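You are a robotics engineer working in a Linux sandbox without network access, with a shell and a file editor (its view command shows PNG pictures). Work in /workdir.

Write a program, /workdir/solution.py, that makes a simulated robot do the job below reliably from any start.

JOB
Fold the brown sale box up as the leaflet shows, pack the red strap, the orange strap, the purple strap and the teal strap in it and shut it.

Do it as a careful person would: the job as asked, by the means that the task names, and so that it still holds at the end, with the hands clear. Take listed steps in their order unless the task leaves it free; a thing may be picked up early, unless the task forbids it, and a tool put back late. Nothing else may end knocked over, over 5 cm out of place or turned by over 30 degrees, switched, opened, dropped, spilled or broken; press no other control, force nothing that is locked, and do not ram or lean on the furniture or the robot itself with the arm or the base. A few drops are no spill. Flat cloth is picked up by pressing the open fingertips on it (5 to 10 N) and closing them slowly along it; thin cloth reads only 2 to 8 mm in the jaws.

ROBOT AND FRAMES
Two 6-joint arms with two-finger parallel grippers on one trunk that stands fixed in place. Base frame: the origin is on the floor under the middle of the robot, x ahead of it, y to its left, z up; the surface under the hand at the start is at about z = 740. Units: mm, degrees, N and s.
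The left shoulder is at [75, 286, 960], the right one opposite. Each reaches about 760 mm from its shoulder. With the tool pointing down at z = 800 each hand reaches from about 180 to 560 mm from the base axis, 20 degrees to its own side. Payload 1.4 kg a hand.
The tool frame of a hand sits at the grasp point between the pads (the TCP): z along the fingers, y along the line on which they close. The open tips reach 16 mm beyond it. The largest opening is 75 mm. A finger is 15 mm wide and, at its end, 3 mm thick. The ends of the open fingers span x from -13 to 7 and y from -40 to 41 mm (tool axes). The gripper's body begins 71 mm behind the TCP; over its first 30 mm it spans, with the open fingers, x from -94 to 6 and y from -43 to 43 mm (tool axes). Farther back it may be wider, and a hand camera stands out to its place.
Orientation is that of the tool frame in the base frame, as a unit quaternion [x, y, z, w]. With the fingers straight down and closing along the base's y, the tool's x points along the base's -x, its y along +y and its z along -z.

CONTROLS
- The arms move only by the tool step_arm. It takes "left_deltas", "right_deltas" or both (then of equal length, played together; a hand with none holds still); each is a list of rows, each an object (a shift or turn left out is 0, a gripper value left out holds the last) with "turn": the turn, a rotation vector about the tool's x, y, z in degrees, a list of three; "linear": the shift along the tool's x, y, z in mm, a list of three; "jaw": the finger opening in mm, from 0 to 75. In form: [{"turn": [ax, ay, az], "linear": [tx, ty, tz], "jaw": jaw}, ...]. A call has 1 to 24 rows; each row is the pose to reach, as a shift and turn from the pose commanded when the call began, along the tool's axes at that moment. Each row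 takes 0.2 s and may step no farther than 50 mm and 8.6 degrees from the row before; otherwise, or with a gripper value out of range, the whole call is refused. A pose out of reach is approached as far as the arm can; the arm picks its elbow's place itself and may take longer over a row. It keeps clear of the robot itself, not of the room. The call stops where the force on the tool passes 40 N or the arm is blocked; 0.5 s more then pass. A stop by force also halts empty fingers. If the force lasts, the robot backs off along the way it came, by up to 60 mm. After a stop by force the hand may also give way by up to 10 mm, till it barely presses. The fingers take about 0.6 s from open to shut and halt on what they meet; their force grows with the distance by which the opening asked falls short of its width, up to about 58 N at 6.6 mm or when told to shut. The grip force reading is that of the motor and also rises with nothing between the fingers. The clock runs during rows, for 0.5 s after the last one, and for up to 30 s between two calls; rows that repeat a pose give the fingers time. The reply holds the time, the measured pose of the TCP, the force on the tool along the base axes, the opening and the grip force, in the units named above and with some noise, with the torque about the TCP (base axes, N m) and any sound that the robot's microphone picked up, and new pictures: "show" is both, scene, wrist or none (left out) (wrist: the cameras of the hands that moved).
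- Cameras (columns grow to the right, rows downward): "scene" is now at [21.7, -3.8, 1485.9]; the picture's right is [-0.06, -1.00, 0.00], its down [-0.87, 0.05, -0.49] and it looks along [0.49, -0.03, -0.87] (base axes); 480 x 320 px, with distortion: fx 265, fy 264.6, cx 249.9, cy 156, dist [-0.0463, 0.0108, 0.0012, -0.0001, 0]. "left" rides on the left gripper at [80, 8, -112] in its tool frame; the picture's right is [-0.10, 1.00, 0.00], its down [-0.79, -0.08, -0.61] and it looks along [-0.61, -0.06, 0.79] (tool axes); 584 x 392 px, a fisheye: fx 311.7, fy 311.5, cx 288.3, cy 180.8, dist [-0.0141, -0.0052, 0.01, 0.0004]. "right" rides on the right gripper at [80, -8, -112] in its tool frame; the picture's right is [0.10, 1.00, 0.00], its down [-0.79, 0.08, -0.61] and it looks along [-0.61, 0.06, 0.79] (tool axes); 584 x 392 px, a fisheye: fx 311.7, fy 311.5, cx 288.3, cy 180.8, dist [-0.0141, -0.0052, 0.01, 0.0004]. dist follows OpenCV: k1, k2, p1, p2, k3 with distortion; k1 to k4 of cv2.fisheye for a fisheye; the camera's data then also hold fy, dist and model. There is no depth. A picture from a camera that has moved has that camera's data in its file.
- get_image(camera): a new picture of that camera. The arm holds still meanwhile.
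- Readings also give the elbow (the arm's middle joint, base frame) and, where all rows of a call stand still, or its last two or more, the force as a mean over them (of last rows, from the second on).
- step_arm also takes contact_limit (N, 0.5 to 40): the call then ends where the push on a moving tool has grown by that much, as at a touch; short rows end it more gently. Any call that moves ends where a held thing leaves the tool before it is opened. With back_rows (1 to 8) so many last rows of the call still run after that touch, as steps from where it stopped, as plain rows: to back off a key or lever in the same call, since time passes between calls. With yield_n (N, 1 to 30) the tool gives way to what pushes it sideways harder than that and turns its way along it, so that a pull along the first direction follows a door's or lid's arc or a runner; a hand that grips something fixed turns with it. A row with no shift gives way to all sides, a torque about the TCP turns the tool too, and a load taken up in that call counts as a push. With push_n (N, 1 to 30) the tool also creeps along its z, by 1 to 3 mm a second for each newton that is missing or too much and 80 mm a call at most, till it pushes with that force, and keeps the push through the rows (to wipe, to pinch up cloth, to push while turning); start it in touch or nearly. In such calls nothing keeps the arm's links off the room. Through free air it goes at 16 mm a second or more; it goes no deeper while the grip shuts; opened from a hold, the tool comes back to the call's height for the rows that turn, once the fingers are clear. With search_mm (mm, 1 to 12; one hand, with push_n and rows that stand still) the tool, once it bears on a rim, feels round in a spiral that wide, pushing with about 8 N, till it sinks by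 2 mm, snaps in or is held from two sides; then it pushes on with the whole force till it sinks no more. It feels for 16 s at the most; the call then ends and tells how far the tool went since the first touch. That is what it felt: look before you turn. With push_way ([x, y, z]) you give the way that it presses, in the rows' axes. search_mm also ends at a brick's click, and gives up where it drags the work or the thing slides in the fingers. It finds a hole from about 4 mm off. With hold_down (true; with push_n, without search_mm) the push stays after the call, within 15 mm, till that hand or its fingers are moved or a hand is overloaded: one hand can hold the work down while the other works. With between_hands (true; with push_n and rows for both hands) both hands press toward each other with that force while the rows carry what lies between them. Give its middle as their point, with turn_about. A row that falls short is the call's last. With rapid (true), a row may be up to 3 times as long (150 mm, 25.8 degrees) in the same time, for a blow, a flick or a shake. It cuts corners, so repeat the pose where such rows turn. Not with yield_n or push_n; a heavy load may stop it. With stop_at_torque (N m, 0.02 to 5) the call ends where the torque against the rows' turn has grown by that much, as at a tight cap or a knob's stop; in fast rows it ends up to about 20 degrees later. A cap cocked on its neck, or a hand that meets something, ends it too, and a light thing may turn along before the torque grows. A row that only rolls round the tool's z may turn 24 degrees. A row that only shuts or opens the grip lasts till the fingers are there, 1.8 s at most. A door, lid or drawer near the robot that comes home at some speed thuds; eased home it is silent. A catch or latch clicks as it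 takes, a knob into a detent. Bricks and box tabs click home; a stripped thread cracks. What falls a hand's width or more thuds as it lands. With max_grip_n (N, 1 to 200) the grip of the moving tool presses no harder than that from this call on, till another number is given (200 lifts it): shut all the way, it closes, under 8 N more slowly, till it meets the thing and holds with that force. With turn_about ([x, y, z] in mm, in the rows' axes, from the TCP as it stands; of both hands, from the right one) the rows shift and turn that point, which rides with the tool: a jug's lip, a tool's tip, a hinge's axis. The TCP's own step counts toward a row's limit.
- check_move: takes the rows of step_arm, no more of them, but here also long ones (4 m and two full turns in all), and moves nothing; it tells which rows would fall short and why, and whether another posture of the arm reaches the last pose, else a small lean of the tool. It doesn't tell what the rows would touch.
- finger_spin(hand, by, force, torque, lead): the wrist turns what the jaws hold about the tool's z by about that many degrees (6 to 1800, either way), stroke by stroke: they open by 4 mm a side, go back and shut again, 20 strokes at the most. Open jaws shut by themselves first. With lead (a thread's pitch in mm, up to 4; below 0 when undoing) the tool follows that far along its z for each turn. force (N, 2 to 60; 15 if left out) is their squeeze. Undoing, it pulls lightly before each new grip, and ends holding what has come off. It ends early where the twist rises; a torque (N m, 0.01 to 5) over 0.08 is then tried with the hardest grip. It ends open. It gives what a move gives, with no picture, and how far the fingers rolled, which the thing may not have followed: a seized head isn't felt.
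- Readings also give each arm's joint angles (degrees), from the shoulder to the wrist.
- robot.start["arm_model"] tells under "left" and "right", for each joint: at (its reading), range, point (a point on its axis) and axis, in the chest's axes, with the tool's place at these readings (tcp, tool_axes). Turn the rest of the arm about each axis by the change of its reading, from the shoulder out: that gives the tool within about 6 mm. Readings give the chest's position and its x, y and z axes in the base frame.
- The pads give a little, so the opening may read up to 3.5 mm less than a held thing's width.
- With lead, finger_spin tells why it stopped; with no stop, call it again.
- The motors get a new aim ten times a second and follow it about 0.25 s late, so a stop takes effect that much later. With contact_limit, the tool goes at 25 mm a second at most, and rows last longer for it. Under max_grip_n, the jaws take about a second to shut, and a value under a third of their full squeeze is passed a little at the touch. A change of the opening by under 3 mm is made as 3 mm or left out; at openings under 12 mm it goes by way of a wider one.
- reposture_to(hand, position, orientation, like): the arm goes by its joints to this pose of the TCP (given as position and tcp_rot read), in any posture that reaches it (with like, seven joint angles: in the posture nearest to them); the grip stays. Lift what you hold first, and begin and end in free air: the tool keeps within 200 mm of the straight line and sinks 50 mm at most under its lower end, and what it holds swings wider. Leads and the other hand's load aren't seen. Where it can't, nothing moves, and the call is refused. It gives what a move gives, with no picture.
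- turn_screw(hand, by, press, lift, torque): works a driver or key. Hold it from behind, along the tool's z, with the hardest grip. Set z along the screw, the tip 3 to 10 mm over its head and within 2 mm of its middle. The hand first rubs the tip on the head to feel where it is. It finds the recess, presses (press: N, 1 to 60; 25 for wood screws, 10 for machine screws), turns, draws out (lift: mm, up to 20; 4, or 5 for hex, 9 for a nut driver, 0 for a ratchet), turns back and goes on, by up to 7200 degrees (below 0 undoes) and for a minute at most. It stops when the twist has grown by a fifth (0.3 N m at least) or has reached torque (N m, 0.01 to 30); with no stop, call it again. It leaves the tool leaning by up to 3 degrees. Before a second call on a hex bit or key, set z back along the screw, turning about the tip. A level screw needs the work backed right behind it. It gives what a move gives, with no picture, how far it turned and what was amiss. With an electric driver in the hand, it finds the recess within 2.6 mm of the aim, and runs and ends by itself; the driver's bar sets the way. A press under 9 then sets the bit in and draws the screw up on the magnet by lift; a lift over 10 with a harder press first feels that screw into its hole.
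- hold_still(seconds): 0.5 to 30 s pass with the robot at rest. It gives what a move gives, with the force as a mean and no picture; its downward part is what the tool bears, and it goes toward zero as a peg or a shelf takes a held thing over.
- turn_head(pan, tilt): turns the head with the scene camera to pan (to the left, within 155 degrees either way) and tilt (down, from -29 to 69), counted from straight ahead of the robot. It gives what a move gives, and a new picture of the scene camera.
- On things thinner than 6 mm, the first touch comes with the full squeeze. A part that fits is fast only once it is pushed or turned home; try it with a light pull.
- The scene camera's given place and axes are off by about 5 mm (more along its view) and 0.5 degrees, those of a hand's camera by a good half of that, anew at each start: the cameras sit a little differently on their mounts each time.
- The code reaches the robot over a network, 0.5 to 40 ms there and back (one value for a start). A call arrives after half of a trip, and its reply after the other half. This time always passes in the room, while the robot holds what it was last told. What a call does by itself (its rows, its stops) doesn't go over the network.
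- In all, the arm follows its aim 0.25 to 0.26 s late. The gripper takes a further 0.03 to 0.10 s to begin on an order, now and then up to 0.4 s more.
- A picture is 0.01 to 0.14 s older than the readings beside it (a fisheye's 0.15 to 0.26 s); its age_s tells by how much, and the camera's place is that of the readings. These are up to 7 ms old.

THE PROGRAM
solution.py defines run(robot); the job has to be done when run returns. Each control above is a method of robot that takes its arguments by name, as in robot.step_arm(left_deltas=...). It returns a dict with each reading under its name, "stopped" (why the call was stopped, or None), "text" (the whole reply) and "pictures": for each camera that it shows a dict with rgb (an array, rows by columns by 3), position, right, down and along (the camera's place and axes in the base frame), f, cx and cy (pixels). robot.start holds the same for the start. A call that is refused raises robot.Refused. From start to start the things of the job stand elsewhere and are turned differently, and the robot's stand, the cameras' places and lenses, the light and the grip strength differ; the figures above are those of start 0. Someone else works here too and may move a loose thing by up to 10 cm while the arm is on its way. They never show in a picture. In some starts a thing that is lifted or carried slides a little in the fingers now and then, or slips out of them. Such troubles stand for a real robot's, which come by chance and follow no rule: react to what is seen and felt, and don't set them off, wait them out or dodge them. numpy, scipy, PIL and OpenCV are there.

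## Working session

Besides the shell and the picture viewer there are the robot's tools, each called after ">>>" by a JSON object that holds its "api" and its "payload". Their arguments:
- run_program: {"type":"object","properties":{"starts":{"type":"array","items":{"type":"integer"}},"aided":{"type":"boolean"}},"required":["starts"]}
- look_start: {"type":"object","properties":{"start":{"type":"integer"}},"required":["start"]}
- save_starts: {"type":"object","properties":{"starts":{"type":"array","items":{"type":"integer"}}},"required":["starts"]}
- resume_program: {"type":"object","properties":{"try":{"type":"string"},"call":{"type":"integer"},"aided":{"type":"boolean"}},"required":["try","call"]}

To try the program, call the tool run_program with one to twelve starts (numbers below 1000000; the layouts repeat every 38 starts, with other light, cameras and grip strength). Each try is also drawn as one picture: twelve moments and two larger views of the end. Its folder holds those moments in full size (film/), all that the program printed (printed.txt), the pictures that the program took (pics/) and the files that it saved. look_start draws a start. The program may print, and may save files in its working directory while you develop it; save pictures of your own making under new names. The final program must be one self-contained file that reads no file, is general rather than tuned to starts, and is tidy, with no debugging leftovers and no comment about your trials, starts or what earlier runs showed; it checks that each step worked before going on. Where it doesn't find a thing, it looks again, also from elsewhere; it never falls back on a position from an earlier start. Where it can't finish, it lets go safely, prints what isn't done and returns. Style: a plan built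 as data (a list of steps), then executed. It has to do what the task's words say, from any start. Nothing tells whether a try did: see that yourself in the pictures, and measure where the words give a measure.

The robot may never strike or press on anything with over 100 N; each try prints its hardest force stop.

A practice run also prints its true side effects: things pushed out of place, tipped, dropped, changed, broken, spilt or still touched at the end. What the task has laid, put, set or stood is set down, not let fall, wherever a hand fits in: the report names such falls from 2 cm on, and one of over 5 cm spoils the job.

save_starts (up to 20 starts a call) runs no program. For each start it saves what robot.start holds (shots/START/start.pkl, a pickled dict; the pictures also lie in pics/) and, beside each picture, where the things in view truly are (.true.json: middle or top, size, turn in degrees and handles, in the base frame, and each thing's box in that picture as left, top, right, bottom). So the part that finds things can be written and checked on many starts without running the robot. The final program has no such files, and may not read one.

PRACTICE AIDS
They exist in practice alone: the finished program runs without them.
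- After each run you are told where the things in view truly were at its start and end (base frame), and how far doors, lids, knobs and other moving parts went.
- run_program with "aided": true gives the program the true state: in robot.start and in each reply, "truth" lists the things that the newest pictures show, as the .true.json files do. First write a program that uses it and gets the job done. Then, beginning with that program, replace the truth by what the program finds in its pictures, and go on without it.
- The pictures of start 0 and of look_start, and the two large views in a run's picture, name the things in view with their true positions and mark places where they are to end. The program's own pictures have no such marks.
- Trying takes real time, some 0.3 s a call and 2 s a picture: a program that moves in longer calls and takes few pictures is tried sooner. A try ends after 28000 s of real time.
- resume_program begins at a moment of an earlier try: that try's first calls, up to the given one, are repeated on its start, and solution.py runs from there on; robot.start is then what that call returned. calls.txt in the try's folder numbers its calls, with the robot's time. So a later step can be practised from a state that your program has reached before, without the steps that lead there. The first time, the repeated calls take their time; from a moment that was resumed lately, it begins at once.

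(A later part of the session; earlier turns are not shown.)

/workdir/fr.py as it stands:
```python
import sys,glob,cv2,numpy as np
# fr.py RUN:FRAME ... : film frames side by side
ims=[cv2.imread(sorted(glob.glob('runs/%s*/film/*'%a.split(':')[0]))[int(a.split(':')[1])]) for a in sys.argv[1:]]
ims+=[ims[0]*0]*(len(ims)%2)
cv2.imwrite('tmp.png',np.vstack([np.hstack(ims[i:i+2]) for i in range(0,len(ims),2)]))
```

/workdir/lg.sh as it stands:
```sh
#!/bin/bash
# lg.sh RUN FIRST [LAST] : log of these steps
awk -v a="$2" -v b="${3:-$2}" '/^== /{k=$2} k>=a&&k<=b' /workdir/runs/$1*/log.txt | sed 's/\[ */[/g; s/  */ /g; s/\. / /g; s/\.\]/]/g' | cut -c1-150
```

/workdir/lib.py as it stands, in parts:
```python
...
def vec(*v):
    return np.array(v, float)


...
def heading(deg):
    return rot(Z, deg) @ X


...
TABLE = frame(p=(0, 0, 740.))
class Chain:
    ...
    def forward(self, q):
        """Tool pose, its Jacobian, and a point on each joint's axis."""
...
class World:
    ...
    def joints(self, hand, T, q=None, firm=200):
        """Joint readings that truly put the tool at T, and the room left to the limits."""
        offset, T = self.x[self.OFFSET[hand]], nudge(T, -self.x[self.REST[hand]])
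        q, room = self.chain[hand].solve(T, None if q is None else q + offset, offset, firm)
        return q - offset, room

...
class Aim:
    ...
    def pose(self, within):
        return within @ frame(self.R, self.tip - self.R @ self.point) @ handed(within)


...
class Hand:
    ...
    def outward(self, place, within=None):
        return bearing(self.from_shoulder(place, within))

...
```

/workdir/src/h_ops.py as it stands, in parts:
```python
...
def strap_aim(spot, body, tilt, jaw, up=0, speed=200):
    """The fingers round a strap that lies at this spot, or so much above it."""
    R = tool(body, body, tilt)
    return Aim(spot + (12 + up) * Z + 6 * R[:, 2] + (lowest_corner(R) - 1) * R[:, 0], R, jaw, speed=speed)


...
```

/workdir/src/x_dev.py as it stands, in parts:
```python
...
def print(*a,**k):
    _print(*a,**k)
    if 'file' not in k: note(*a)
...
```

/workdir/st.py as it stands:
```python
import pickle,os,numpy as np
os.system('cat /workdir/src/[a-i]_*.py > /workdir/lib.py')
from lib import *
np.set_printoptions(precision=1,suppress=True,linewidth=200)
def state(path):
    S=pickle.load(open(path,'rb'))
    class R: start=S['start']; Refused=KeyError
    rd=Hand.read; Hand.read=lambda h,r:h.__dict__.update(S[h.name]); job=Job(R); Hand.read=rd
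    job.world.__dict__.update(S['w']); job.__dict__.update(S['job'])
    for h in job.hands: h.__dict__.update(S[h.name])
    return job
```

```bash
cd /workdir && ./lg.sh 117_start24 13 15 | cut -c1-130; ./lg.sh 117_start24 17 18
```

```text
== 13 crease the flap | call 309 t626 
 v42 l 0.86 box [409.5 -88.2 -2.7] err [1.5 -15.2 -2.7] 
 318 l d[1.7 3.2 -1.5] F[-1 -5 32] w74 g0 
 319 l d[3.7 1.8 1.4] F[-3 4 31] w69 g9 FL 4
 320 l d[-2.8 -0.9 3.7] F[-3 4 30] w51 g6 FL 77
 321 l d[-1.5 2.9 0.9] F[5 1 -0] w75 g0 FL 37
 v43 l 1.00/0.98 box [410.8 -88.8 -2.7] err [2.8 -16.8 -2.7] FL 35(37) 
 330 l d[4.7 1.4 -0.2] F[-1 1 31] w75 g0 
 331 l d[6.2 0.4 1.9] F[-1 2 30] w58 g2 FL 55
 332 l d[3.6 -0.9 3.7] F[-3 4 28] w22 g8 FL 136
 333 l d[3.5 9 3.6] F[-5 4 29] w15 g8 
 334 l d[0.5 0.3 -1.6] F[3 -0 -1] w75 g0 FL 78
 v44 l 0.98/0.99 box [409.8 -88.7 -2.6] err [1.8 -16.7 -2.6] FL 78(78) 
 !! stop 341 stopped in row 3 (left hand): the force on the tool passed its limit at 44 l [414.0, 213.8, 761.0] F[0.2, 0.5, -1.3]
Trouble in "crease the flap": stopped in row 3 (left hand): the force on the tool passed its limit at 44 N (the readings are from 
 v45 s 0.97/0.98 box [411.1 -90.8 -2.4] err [3.1 -17.8 -2.4] FL 76(78) 
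 v46 l 0.98/1.00 box [410 -90.7 -2.7] err [2 -17.7 -2.7] FL 78(78) 
 358 l d[1.2 1.6 0.2] F[-1 1 31] w75 g0 
 359 l d[2.5 4.5 3.2] F[1 -2 24] w33 g5 FL 142
 360 l d[2 20.4 0.8] F[2 2 14] w32 g2 
 361 l d[2.5 -0.7 1.6] F[5 -1 -2] w75 g0 box-2-13+0° FL 84
 v47 l 0.87/0.91 box [407.3 -99.3 -2.7] err [1.3 -13.3 -2.7] FL 86(84) 
== 14 crease the far wing | call 362 t724 
 v48 l 0.96 box [404.9 -98.4 -2.3] err [-1.1 -12.4 -2.3] 
 369 l d[0.9 -2.2 0.8] F[-8 0 30] w74 g0 
 370 l d[9.6 -6.1 -1.9] F[2 -0 25] w62 g9 W+ 6
 371 l d[-7.9 8.1 -6.7] F[4 3 26] w44 g0 W+ 0
 v49 l 0.97/0.97 box [406.3 -96.2 -1.6] err [0.3 -10.2 -1.6] W+ 9(0) 
 381 l d[0.7 -2.4 0.3] F[-10 2 30] w74 g0 
 382 l d[9.4 -6.3 -2.3] F[2 1 26] w65 g5 W+ 6
 383 l d[-8.2 8.2 -7.1] F[3 2 26] w38 g0 W+ 0
 v50 l 0.98/1.00 box [406.6 -96.3 -1.6] err [0.6 -10.3 -1.6] W+ 10(0) 
 393 l d[1.3 -2.4 -0.1] F[-7 1 31] w74 g0 
 394 l d[8.9 -6.3 -2 ] F[3 -0 26] w65 g5 W+ 7
 395 l d[-7.6 8.5 -6.9] F[0 2 27] w38 g0 W+ 0
 v51 l 0.97/0.98 box [406.1 -95.8 -1.3] err [0.1 -10.8 -2.3] W+ 8(0) 
 405 l d[0.5 -3.7 0.6] F[-9 2 30] w74 g0 
 406 l d[11.6 -7.3 -2 ] F[1 1 26] w63 g5 W+ 8
 407 l d[-8 8.4 -6.5] F[2 2 25] w39 g0 W+ 0
 v52 l 0.98/0.95 box [406.6 -96 -1.3] err [0.6 -11 -2.3] W+ 12(0) 
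 417 l d[0.6 -1.5 -1.3] F[-6 0 28] w74 g0 
 418 l d[4.1 -4.7 -1.9] F[3 1 25] w70 g10 W+ 6
 419 l d[-7.8 8.9 -6.3] F[1 2 28] w38 g0 W+ 0
 v53 l 0.95/0.97 box [407.3 -96.7 -1.4] err [0.3 -10.7 -2.4] W+ 11(0) 
 429 l d[-0.2 -1.2 0.5] F[-6 -0 30] w74 g0 
 430 l d[7.8 -5.3 -1.7] F[3 1 25] w65 g8 W+ 7
 431 l d[-8.1 8.9 -6.6] F[3 2 26] w37 g0 W+ 0
 v54 l 0.98/0.97 box [407 -96.5 -1.2] err [0 -10.5 -2.2] W+ 10(0) 
 441 l d[0.7 -2 0.7] F[-9 2 30] w73 g0 
 442 l d[4.5 -5.7 -1.6] F[2 0 25] w69 g7 W+ 7
 443 l d[-8.1 8.6 -6.3] F[2 2 27] w37 g0 W+ 0
 v55 l 0.97/0.97 box [407.1 -96.8 -1.3] err [0.1 -10.8 -2.3] W+ 10(0) 
 453 l d[0.9 -1.9 0.4] F[-6 0 29] w73 g0 
 454 l d[9.8 -5.8 -2 ] F[1 0 25] w63 g19 W+ 7
 455 l d[-7.5 8.2 -6.6] F[3 3 26] w37 g0 W+ 2
 v56 l 0.96/0.96 box [407.3 -96.3 -1 ] err [0.3 -10.3 -2 ] W+ 9(2) 
 465 l d[2.8 -2.3 0.1] F[-8 1 29] w74 g0 
 466 l d[10.4 -6.1 -2.4] F[1 1 26] w63 g5 W+ 9
 467 l d[-7.7 8.5 -6.7] F[4 4 24] w50 g7 W+ 74
 468 l d[0.1 -2.6 0.8] F[-6 2 -0] w74 g0 W+ 35
 v57 l 0.96/0.93 box [407.3 -96.5 -1 ] err [0.3 -10.5 -2 ] W+ 37(35) 
 476 l d[-1.8 -1.6 -3 ] F[-5 4 30] w75 g1 
 477 l d[-1.2 -2.1 -3 ] F[-2 2 26] w60 g5 W+ 56
 478 l d[-8.6 7.8 -6.7] F[-0 2 31] w14 g0 W+ 158
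 479 l d[-8.1 7 -7 ] F[-2 3 29] w12 g0 W+ 161
 480 l d[2.4 0.2 -0.2] F[-4 1 0] w75 g0 W+ 88
 v58 l 0.95/0.96 box [404.9 -94.6 0.1] err [-2.1 -8.6 -1.9] W+ 85(88) 
 488 l d[-1.4 -2 -2.9] F[-2 2 29] w75 g0 
 489 l d[-2.6 3.1 -3.3] F[-5 3 26] w30 g0 W+ 160
 490 l d[3.8 0 -4.7] F[-2 2 14] w30 g0 W+ 172
 491 l d[-0.1 2.6 -1 ] F[2 -1 -1] w74 g0 box-3-1+1° W+ 99
 v59 l 0.74/0.80 box [403.6 -100.2 0.4] err [-0.4 -13.2 -2.6] W+ 100(99) 
== 15 crease the near wing | call 492 t968 
 v60 l 0.99 box [403.9 -100.4 0.4] err [-0.1 -13.4 -2.6] 
 !! stop 499 stopped in row 11 (left hand): the force on the tool passed its limit at 42 l [312.1, 158.5, 780.7] F[0.0, -0.4, 0.5]
Trouble in "crease the near wing": stopped in row 11 (left hand): the force on the tool passed its limit at 42 N (the readings are
 v61 s 0.97/0.97 box [406.2 -104 0.7] err [2.2 -17 -2.3] W- -0(0) 
 v62 l 0.97 box [404.5 -102.3 0.4] err [0.5 -15.3 -2.6] 
 509 l d[-8.3 7 -5.1] F[-1 0 31] w74 g0 
 510 l d[-5.2 3.8 -3.1] F[-5 3 28] w67 g6 W- 6
 511 l d[4 -5.3 -1.1] F[-7 1 30] w57 g7 W- 56
 512 l d[2.9 -0.3 -2.7] F[2 -2 1] w75 g0 W- 25
 v63 l 0.98/0.98 box [404.3 -101.3 0.4] err [1.3 -14.3 -2.6] W- 26(25) 
 522 l d[-7.3 4.9 -4.6] F[-2 1 30] w74 g0 
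 523 l d[-5.6 3.3 -2.8] F[-4 2 30] w65 g13 W- 27 tilt1
 524 l d[4.1 -4.3 -1.4] F[-7 2 28] w37 g0 W- 101
 525 l d[-1.5 -0.2 -0.4] F[3 -1 -1] w75 g0 W- 50
 v64 l 0.99/0.99 box [404.6 -100.9 0.5] err [1.6 -13.9 -2.5] W- 50(50) 
== 17 pack the red strap | call 550 t1097 
 strap red l [414 359.8] plane[-3.4 -0.5] ([386.0, 374.0, 750.0], 0)
 v69 l 0.92 box [404.5 -104 1.4] err [1.5 -17 -1.6] 
 v70 l 0.92 box [406.3 -102.7 1.6] err [3.3 -15.7 -1.4] 
 strap red l [432.2 -73 ] ([424.0, -53.0, 753.0], 0)
== 18 pack the orange strap | call 564 t1122 
 strap orange l None ([398.0, -14.0, 768.0], 90)
 strap orange s [413.2 -41.6] ([398.0, -14.0, 768.0], 90)
 strap orange l None ([398.0, -14.0, 768.0], 90)
 strap orange s [415.2 -42.3] ([398.0, -14.0, 768.0], 90)
 strap orange l None ([398.0, -14.0, 768.0], 90)
 strap orange s [413.3 -43.1] ([398.0, -14.0, 768.0], 90)
 strap orange l None ([398.0, -14.0, 768.0], 90)
Trouble in "pack the orange strap": the orange strap is not where it was
 v71 s 0.99 box [405.9 -104.6 1.3] err [2.9 -17.6 -1.7] 
 strap orange s [418 -40] ([398.0, -14.0, 768.0], 90)
 strap orange r [400.3 -35.5] plane[12 15.5] ([398.0, -14.0, 768.0], 90)
Trouble in "pack the orange strap": the orange strap is not in the fingers
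 v72 s 0.99 box [405.9 -104.5 1.2] err [2.9 -17.5 -1.8] 
 strap orange s [416.3 -34.6] ([400.0, -17.0, 768.0], 90)
 strap orange r [416.5 -29.6] plane[1.5 1.8] ([400.0, -17.0, 768.0], 90)
 600 r d[1.8 -1 15.6] F[3 2 9] w20 g19 W+ 86
Trouble in "pack the orange strap": the orange strap is not in the fingers
 v73 s 0.99 box [407.2 -105.4 0.1] err [3.2 -17.4 -2.9] | off: W+ 101(86)
 strap orange s [424.2 -46.9] ([407.0, -23.0, 768.0], 90)
 strap orange r [420.3 -40.4] plane[7.7 4.3] ([407.0, -23.0, 768.0], 90)
Trouble in "pack the orange strap": the orange strap is not in the fingers
FAILED 18 pack the orange strap
```

```bash
cd /workdir && ./lg.sh 117_start24 1 2 | cut -c1-130; python3 fr.py 117_start24:2 117_start24:3 117_start24:6 117_start24:8
```

```text
== 1 move the straps out of the way | call 24 t45 edge 358.0 end 502.0 work [420 -90 0]
 strap red l [751.9 421 ] plane[26.5 3.5] ([723.0, 442.0, 750.0], 0)
 strap red l [421.7 360.7] plane[-4.1 -0.3] ([386.0, 374.0, 750.0], 0)
 strap orange l [591.3 441.5] plane[-0.7 -0.3] ([560.0, 458.0, 750.0], 0)
 strap orange l [544.8 360.7] plane[5.2 -0.2] ([519.0, 380.0, 753.0], 0)
 strap purple r [468 -219.6] plane[-4.7 -0.3] ([464.0, -203.0, 750.0], 0)
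 strap purple r [545.8 -319.5] plane[-2.8 0.5] ([548.0, -295.0, 750.0], 0)
 strap teal r [609.1 -402.5] plane[-1.3 0.6] ([616.0, -372.0, 750.0], 0)
 strap teal r [535.3 -411.5] plane[1.9 -0.2] ([545.0, -384.0, 750.0], 0)
== 2 slide the blank within reach | call 80 t143 
 v7 r 0.99 box [496.5 26.9 -12.8] err [9.5 -18.1 -1.8] 
 v8 l 0.86 box [494.2 29.4 -12.1] err [7.2 -15.6 -1.1] 
 v9 r 0.96 box [409.7 -84.9 -1.4] err [5.7 -15.9 -2.4] 
 v10 l 0.91 box [412.1 -84.3 -1.2] err [8.1 -15.3 -2.2] 
```

View /workdir/tmp.png

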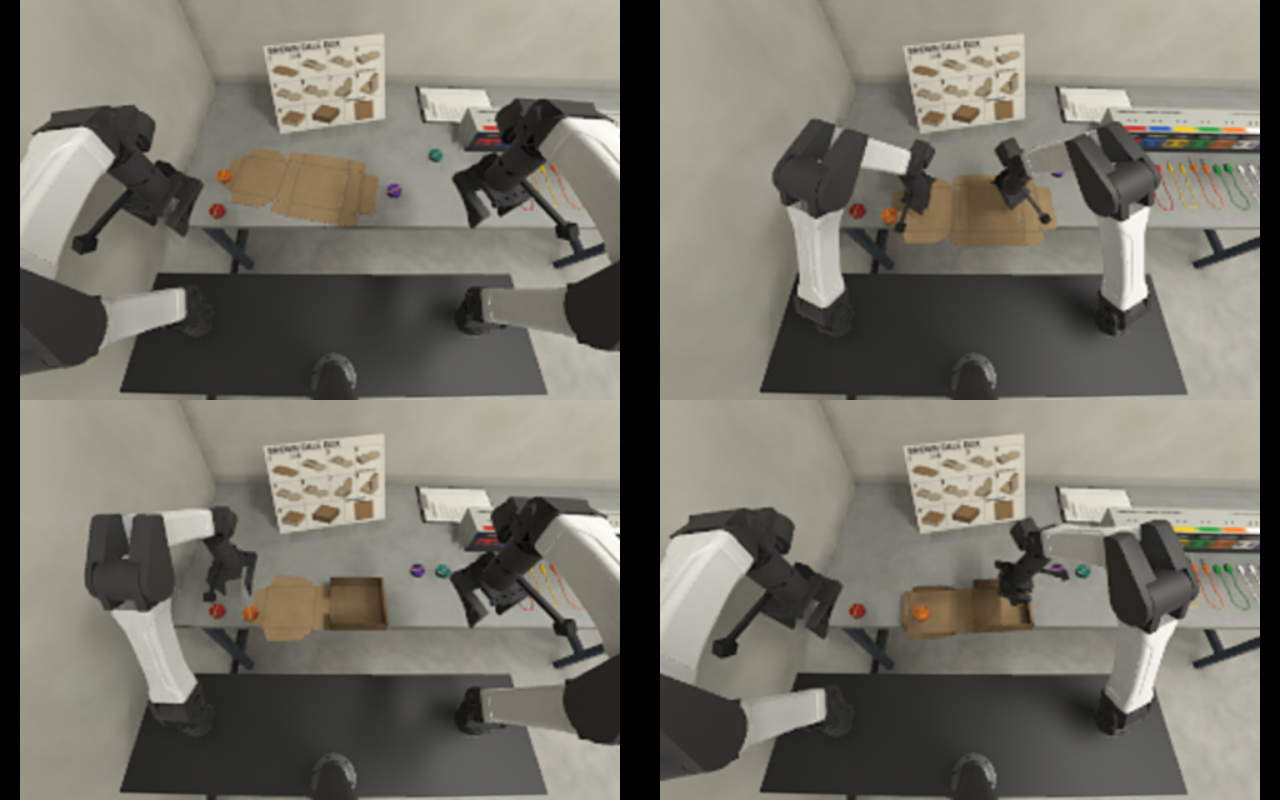

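```bash
cd /workdir && ./lg.sh 117_start35 1 | cut -c1-170 | head -14; cat > t17.py <<'E'
from st import *
job=state('runs/117_start35/s01.pkl'); w=job.world
for h,p in ((job.right,(316,-451,0)),(job.right,(330,-470,0)),(job.left,(396,328,0)),(job.left,(415,419,0))):
  for tilt in (39,32,24,16):
    p=vec(*p); b=h.outward(p,TABLE)
    for a in (strap_aim(p-max(0,2*tilt-60)*heading(b),b,tilt,75,65),):
        q,room=w.joints(h.name,a.pose(TABLE)); P=h.chain.forward(q)[2]; print(h.name,p,tilt,round(room),np.degrees(q),P[2],P[3],P[4])
E
python3 t17.py; ./lg.sh 117_start21 16 | cut -c1-170;  ./lg.sh 117_start21 3 | cut -c1-170 | head -20
```

```text
== 1 move the straps out of the way | call 29 t52 edge 196.0 end 427.0 work [397 -123 0]
 strap red l [396.5 337.5] plane[1.5 -0.1] ([407.0, 330.0, 750.0], 0)
 strap red l [405.5 306.5] plane[2 -0.3] ([415.0, 301.0, 750.0], 0)
 strap orange l [359.2 230.5] plane[-0.7 -0.3] ([370.0, 227.0, 750.0], 0)
 strap orange l [498.9 276 ] plane[-2.9 0.5] ([507.0, 270.0, 750.0], 0)
 !! right hand OOR: row 13 (row 13: the arm would meet the robot's body; short by 4.0 mm and 1.0 degrees)
Trouble in "move the straps out of the way": right hand out of reach, approached as far as the arm can: row 13 (row 13: the arm would meet the robot's
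 v7 s 0.99 box [357 -207.6 -23.3] err [-2 -0.6 0.7] 
 !! right hand OOR: row 13 (row 13: the arm would meet the robot's body; short by 4.0 mm and 1.0 degrees)
Trouble in "move the straps out of the way": right hand out of reach, approached as far as the arm can: row 13 (row 13: the arm would meet the robot's
 v8 s 0.99 box [357.2 -207.6 -23.3] err [-1.8 -0.6 0.7] 
 !! right hand OOR: row 15 (row 15: the arm would meet the robot's body; short by 4.0 mm and 1.0 degrees)
Trouble in "move the straps out of the way": right hand out of reach, approached as far as the arm can: row 15 (row 15: the arm would meet the robot's
 v9 s 0.99 box [357.2 -207.7 -23.3] err [-1.8 -0.7 0.7] 
right [ 316. -451.    0.] 39 19 [-32.4  -6.5 156.2  -6.9  87.5   0.8] [  51.9 -294.5 1222.3] [ 200.1 -388.5 1041.2] [ 264.5 -429.3 1006.3]
right [ 316. -451.    0.] 32 29 [-32.4   0.4 145.9   3.5  87.5   0.8] [  78.7 -311.5 1224. ] [ 235.7 -411.  1053.5] [ 296.  -449.3 1009.6]
right [ 316. -451.    0.] 24 39 [-32.4   6.4 136.4  15.   87.5   0.8] [ 102.  -326.3 1222.3] [ 267.5 -431.2 1063.5] [ 322.1 -465.8 1010. ]
right [ 316. -451.    0.] 16 47 [-32.4  12.4 127.6  25.8  87.5   0.8] [ 125.1 -340.9 1217.8] [ 296.9 -449.8 1068.7] [ 344.7 -480.1 1006.8]
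right [ 330. -470.    0.] 39 23 [-34.   -1.2 151.6  -7.7  87.5   0.8] [  72.2 -307.9 1223.9] [ 215.6 -404.7 1040.5] [ 278.8 -447.4 1005.5]
right [ 330. -470.    0.] 32 34 [-34.    5.1 141.1   3.6  87.5   0.8] [  96.2 -324.1 1222.9] [ 250.5 -428.2 1052.8] [ 309.7 -468.2 1008.9]
right [ 330. -470.    0.] 24 44 [-34.   10.8 131.3  15.7  87.5   0.8] [ 117.7 -338.6 1219.3] [ 281.7 -449.3 1062.9] [ 335.2 -485.4 1009.4]
right [ 330. -470.    0.] 16 53 [-34.   16.6 122.2  26.9  87.5   0.9] [ 139.4 -353.2 1212.9] [ 310.5 -468.7 1068.1] [ 357.3 -500.4 1006.2]
left [396. 328.   0.] 39 26 [ -3.7   0.1 149.4 -12.2  90.7  -2. ] [  80.5  301.5 1224. ] [ 256.2  312.8 1043.3] [ 335.2  317.9 1015.7]
left [396. 328.   0.] 32 36 [ -3.7   6.  138.7  -0.4  90.7  -2. ] [ 107.7  303.2 1222.5] [ 297.9  315.4 1057.3] [ 372.9  320.2 1020.2]
left [396. 328.   0.] 24 46 [ -3.6  11.5 128.7  12.1  90.7  -2. ] [ 132.8  304.8 1218.7] [ 335.3  317.7 1068.9] [ 404.5  322.1 1021.7]
left [396. 328.   0.] 16 56 [ -3.6  17.3 119.3  23.8  90.7  -2. ] [ 158.4  306.4 1212.1] [ 370.   319.9 1075.5] [ 432.   323.9 1019.2]
left [415. 419.   0.] 39 34 [-17.4   7.6 140.9 -11.3  90.7  -1.9] [ 112.8  316.6 1221.6] [ 283.5  370.2 1043.8] [ 359.1  393.8 1016.2]
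left [415. 419.   0.] 32 45 [-17.4  13.1 129.7   1.4  90.7  -1.9] [ 136.6  324.1 1217.1] [ 323.4  382.6 1057.8] [ 395.1  405.  1020.8]
left [415. 419.   0.] 24 56 [-17.4  18.5 119.2  14.6  90.7  -1.9] [ 159.4  331.2 1210.3] [ 359.1  393.8 1069.4] [ 425.3  414.4 1022.2]
left [415. 419.   0.] 16 61 [-17.4  24.3 109.   27.   90.7  -1.9] [ 183.   338.6 1200.6] [ 392.3  404.1 1076.1] [ 451.6  422.7 1019.7]
== 16 fold the back wall up | call 383 t782 
 v58 r 0.98 box [388.9 -88.8 5.1] err [-0.1 -1.8 -0.9] | off: T 90(84)
 389 r d[-4.6 -3.1 -2.9] F[-2 -1 20] w60 g0 
 v59 l 0.96 box [388.5 -91 5.1] err [-0.5 -4 -0.9] | off: T 90(84)
 393 l d[-7.1 2.7 -2.2] F[-0 -3 0] w21 g0 W- 64
 !! left hand OOR: row 12 (row 12: the arm would meet the other arm; short by 4.0 mm and 1.0 degrees)
Trouble in "fold the back wall up": left hand out of reach, approached as far as the arm can: row 12 (row 12: the arm would meet the other arm; short 
 v60 s 0.94/0.97 box [391.8 -90.4 5.4] err [1.8 -3.4 -0.6] B 13(14) W- 53(53) | off: T 90(84)
 v61 r 0.94 box [390.9 -89.1 5.1] err [0.9 -2.1 -0.9] | off: T 90(84)
 408 r d[-2.9 -3.3 -2.6] F[-0 0 19] w60 g0 
 412 l d[-0.9 1.3 -1.9] F[-3 2 -0] w0 g0 L 10 B 90
 413 l d[0.3 1 -0.7] F[-2 -1 1] w0 g0 L -0 B 39
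 v62 s 0.92/0.96 box [391.6 -90.8 5.6] err [0.6 -3.8 -0.4] B 39(39) | off: T 90(84)
== 3 fold the far side up | call 72 t125 
 v15 l 0.99 box [397.4 -90.4 0.9] err [2.4 -5.4 -0.1] 
 79 l d[-2.7 2.3 -1.9] F[-0 0 17] w75 g0 
 v16 r 0.99 box [396.7 -89.1 1.2] err [1.7 -4.1 0.2] 
 86 r d[-0.2 -0.2 -3.2] F[-8 -3 28] w74 g0 
 87 r d[2.6 2 -3.6] F[3 1 24] w65 g7 S+ 5
 88 r d[-9 -3.4 -8.9] F[6 1 22] w56 g8 S+ 61
 89 r d[-1.1 -0 -2.4] F[-5 -2 -0] w75 g0 S+ 28
 v17 r 0.98/1.00 box [398.1 -89.9 0.8] err [3.1 -4.9 -0.2] S+ 34(28) 
 !! stop 98 stopped in row 4 (right hand): the force on the tool passed its limit at 40 r [489.2, -115.2, 760.0] F[-0.3, -0.5, 0.1]
Trouble in "fold the far side up": stopped in row 4 (right hand): the force on the tool passed its limit at 40 N (the readings are from after the stop
 v18 s 1.00/1.00 box [397.7 -88.2 0.8] err [2.7 -3.2 -0.2] S+ 47(28) 
 v19 l 0.82 box [396.4 -91.3 0.9] err [1.4 -6.3 -0.1] | off: S+ 46(28)
 111 l d[-0.8 0.2 -1.3] F[2 -1 17] w75 g0 
 v20 r 0.98/0.99 box [397.6 -89.8 1.1] err [2.6 -4.8 0.1] S+ 32(28) 
 122 r d[-3.5 0.5 -4 ] F[-2 -1 28] w75 g0 
 123 r d[-3.2 0.5 -3 ] F[1 -0 24] w70 g8 
 124 r d[-10.8 -4.6 -9 ] F[1 2 30] w29 g0 S+ 120
 125 r d[0.5 0 -1.6] F[-6 -2 -0] w75 g0 S+ 59
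 v21 r 0.98/0.99 box [398.1 -90.3 0.9] err [3.1 -5.3 -0.1] S+ 61(59) 
```

```bash
cd /workdir && ./lg.sh 117_start20 17 20 | cut -c1-130; ./lg.sh 117_start11 18 | cut -c1-130; ./lg.sh 117_start17 13 14 | cut -c1-130 | head -42
```

```text
== 17 pack the red strap | call 392 t825 
 strap red l [451.8 377.4] plane[-3 -0.7] ([448.0, 363.0, 750.0], 0)
 v56 l 0.96 box [383.7 -90.8 3.8] err [10.7 4.2 1.8] 
 v57 l 0.95 box [387.1 -89.2 4.3] err [10.1 4.8 1.3] 
 strap red l [415 -57.6] ([402.0, -60.0, 753.0], 0)
== 18 pack the orange strap | call 405 t848 
 strap orange l [553.8 358.1] plane[-0.7 -0.6] ([551.0, 344.0, 750.0], 0)
 v58 l 0.91 box [388 -88 4.1] err [11 6 1.1] 
 v59 l 0.96 box [387.1 -89 3.8] err [9.1 5 0.8] 
 strap orange l None ([346.0, -61.0, 753.0], 0)
Trouble in "pack the orange strap": the orange strap does not lie in its corner
 v60 s 1.00 box [389.2 -86.9 4.3] err [11.2 7.1 1.3] 
 strap orange s [365.4 -56.8] ([346.0, -61.0, 753.0], 0)
 strap orange r [357.3 -53.8] plane[1.6 1.9] ([346.0, -61.0, 753.0], 0)
 432 r d[-1.7 -1.4 -1.5] F[-3 -2 2] w49 g18 box-4+6-1° BE- 85 B 33
 v61 r 0.63 box [387.7 -82.4 2.7] err [13.7 5.6 0.7] | off: B 38(33) BE- 92(85)
 v62 r 0.68 box [393.7 -82.3 1.1] err [12.7 5.7 0.1] | off: B 38(33) BE- 92(85)
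 strap orange r [422 -99.3] ([408.0, -116.0, 753.0], 0)
== 19 pack the purple strap | call 442 t909 
 strap purple r [507 -333.5] plane[0.5 -0.5] ([489.0, -340.0, 750.0], 0)
 v63 r 0.69 box [393 -82.2 1.7] err [12 5.8 0.7] | off: B 38(33) BE- 92(85)
 v64 r 0.67 box [392.1 -82.3 1.8] err [11.1 5.7 0.8] | off: B 38(33) BE- 92(85)
 strap purple r [365 -110.9] ([350.0, -119.0, 753.0], 0)
== 20 pack the teal strap | call 455 t932 
 strap teal r [369.3 -398.7] plane[-2.4 0.2] ([349.0, -403.0, 750.0], 0)
 v65 r 0.88 box [393.2 -80.6 1.8] err [12.2 7.4 0.8] | off: B 38(33) BE- 92(85)
 v66 r 0.83 box [393.1 -82 1.3] err [12.1 6 0.3] | off: B 38(33) BE- 92(85)
 strap teal r [362.6 -50.2] ([349.0, -58.0, 753.0], 0)
== 18 pack the orange strap | call 451 t921 
 strap orange l [549.2 258.5] plane[-1.3 0.3] ([539.0, 259.0, 750.0], 0)
Trouble in "pack the orange strap": the orange strap is not in the fingers
 v65 s 0.91 box [419.8 -130.7 4 ] err [3.8 -1.7 0 ] 
 strap orange s [488.7 217.5] ([481.0, 217.0, 750.0], 0)
 strap orange l [488.3 216.1] plane[1.1 -0.8] ([481.0, 217.0, 750.0], 0)
 v66 l 0.95 box [421.2 -130.7 3.7] err [5.2 -1.7 -0.3] 
 v67 l 0.95 box [421.2 -130.7 3.7] err [5.2 -1.7 -0.3] 
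 strap orange l [397.4 -108.2] ([383.0, -101.0, 753.0], 0)
== 13 crease the flap | call 259 t545 
 v40 r 0.95 box [387.2 78.2 -0.5] err [-5.8 -3.8 -0.5] 
 268 r d[-3.1 4.4 -3.7] F[-2 -4 30] w74 g0 
 269 r d[-2.5 2.5 -2.6] F[1 1 27] w66 g11 FL 4
 270 r d[1.5 -3.9 -1.4] F[-1 3 28] w51 g7 FL 73
 271 r d[-0.4 1.4 -1 ] F[2 1 -1] w75 g0 FL 35
 v41 r 0.94/0.96 box [387.8 79.4 -0.6] err [-5.2 -1.6 -0.6] FL 32(35) 
 280 r d[0.3 1.8 -4.9] F[2 0 28] w75 g0 
 281 r d[2.1 0.1 -3.9] F[-0 2 28] w68 g10 
 282 r d[3.2 -5.8 -2.5] F[-1 4 28] w14 g0 FL 156
 283 r d[3.1 -4.5 -2.7] F[-1 2 27] w12 g0 FL 160
 284 r d[-0.4 2.4 -1.8] F[3 -0 -1] w74 g0 FL 88
 v42 r 1.00/0.94 box [387.7 77.5 -0.8] err [-5.3 -2.5 -0.8] FL 85(88) 
== 14 crease the far wing | call 285 t604 
 v43 r 0.90 box [386.4 78.1 -0.6] err [-6.6 -1.9 -0.6] 
 292 r d[-0.1 -2.1 -5.4] F[-3 -1 28] w74 g0 
 293 r d[2.6 -4.2 -5.9] F[4 -0 22] w65 g6 W+ 6
 294 r d[-10.1 -2 -11.9] F[3 -2 26] w41 g0 W+ 19
 v44 r 0.92/0.90 box [387.4 77.2 -2.2] err [-3.6 -1.8 -0.2] W+ 19(19) 
 302 r d[-2.1 -0.8 -7.2] F[1 -1 26] w74 g0 
 303 r d[-1.2 -3.2 -5.4] F[4 -1 22] w67 g8 
 304 r d[-9.7 -1.2 -11.7] F[3 -2 24] w31 g0 W+ 116
 305 r d[-0.2 1.2 -1.3] F[-10 5 -0] w74 g0 W+ 57
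 v45 r 0.83/0.89 box [385.8 75.7 -2.3] err [-4.2 -3.3 -0.3] W+ 59(57) 
 315 r d[-1.1 -3 -6.5] F[-0 -0 26] w74 g0 
 316 r d[-0.7 -6.5 -6.1] F[1 1 18] w25 g0 box-2+3-1° W+ 121
 317 r d[8.9 -3.7 -7.9] F[0 1 13] w26 g4 box-6+3-2° W+ 97
 318 r d[0.5 0.7 -0.6] F[5 -4 -0] w75 g0 box-20+4-8° W+ 64
 v46 r 0.18 FAIL box [385.8 75.7 -2.3] err [15.8 -7.3 7.7] W+ ?(64) 
 v47 r 0.89/0.87 box [362.7 81.8 -10 ] err [-7.3 -1.2 -0 ] W+ 65(64) 
Trouble in "crease the far wing": the box has slid away
 v48 s 0.98 box [367 82 -10.6] err [-3 -1 -0.6] 
 v49 l 0.87 box [364.9 80.7 -10.4] err [-5.1 -2.3 -0.4] 
 v50 r 0.94 box [364.3 82.1 -10.3] err [-5.7 -0.9 -0.3] 
 v51 l 0.88 box [414.3 90.9 -2.3] err [-5.7 -3.1 -0.3] 
 v52 r 0.91 box [413.6 90.9 -2.4] err [-6.4 -3.1 -0.4] 
 v53 l 0.93 box [415 92.5 -2.1] err [-5 -1.5 -0.1] 
 v54 r 0.95 box [414.2 92.1 -2.4] err [-5.8 -1.9 -0.4] 
 v55 l 0.93 box [395.1 88.9 -1.4] err [-4.9 -1.1 -0.4] 
 v56 r 0.94 box [394.9 87.3 -1.7] err [-5.1 -2.7 -0.7] 
 v57 r 0.91/0.95 box [393.3 87.1 -1.4] err [-6.7 -2.9 -0.4] W+ 61(61) 
 352 r d[-2.1 -2.1 -6.4] F[1 -1 26] w75 g0 
```

```bash
cd /workdir && python3 vw.py runs/117_start20 59,66
```

```text
(no output)
```

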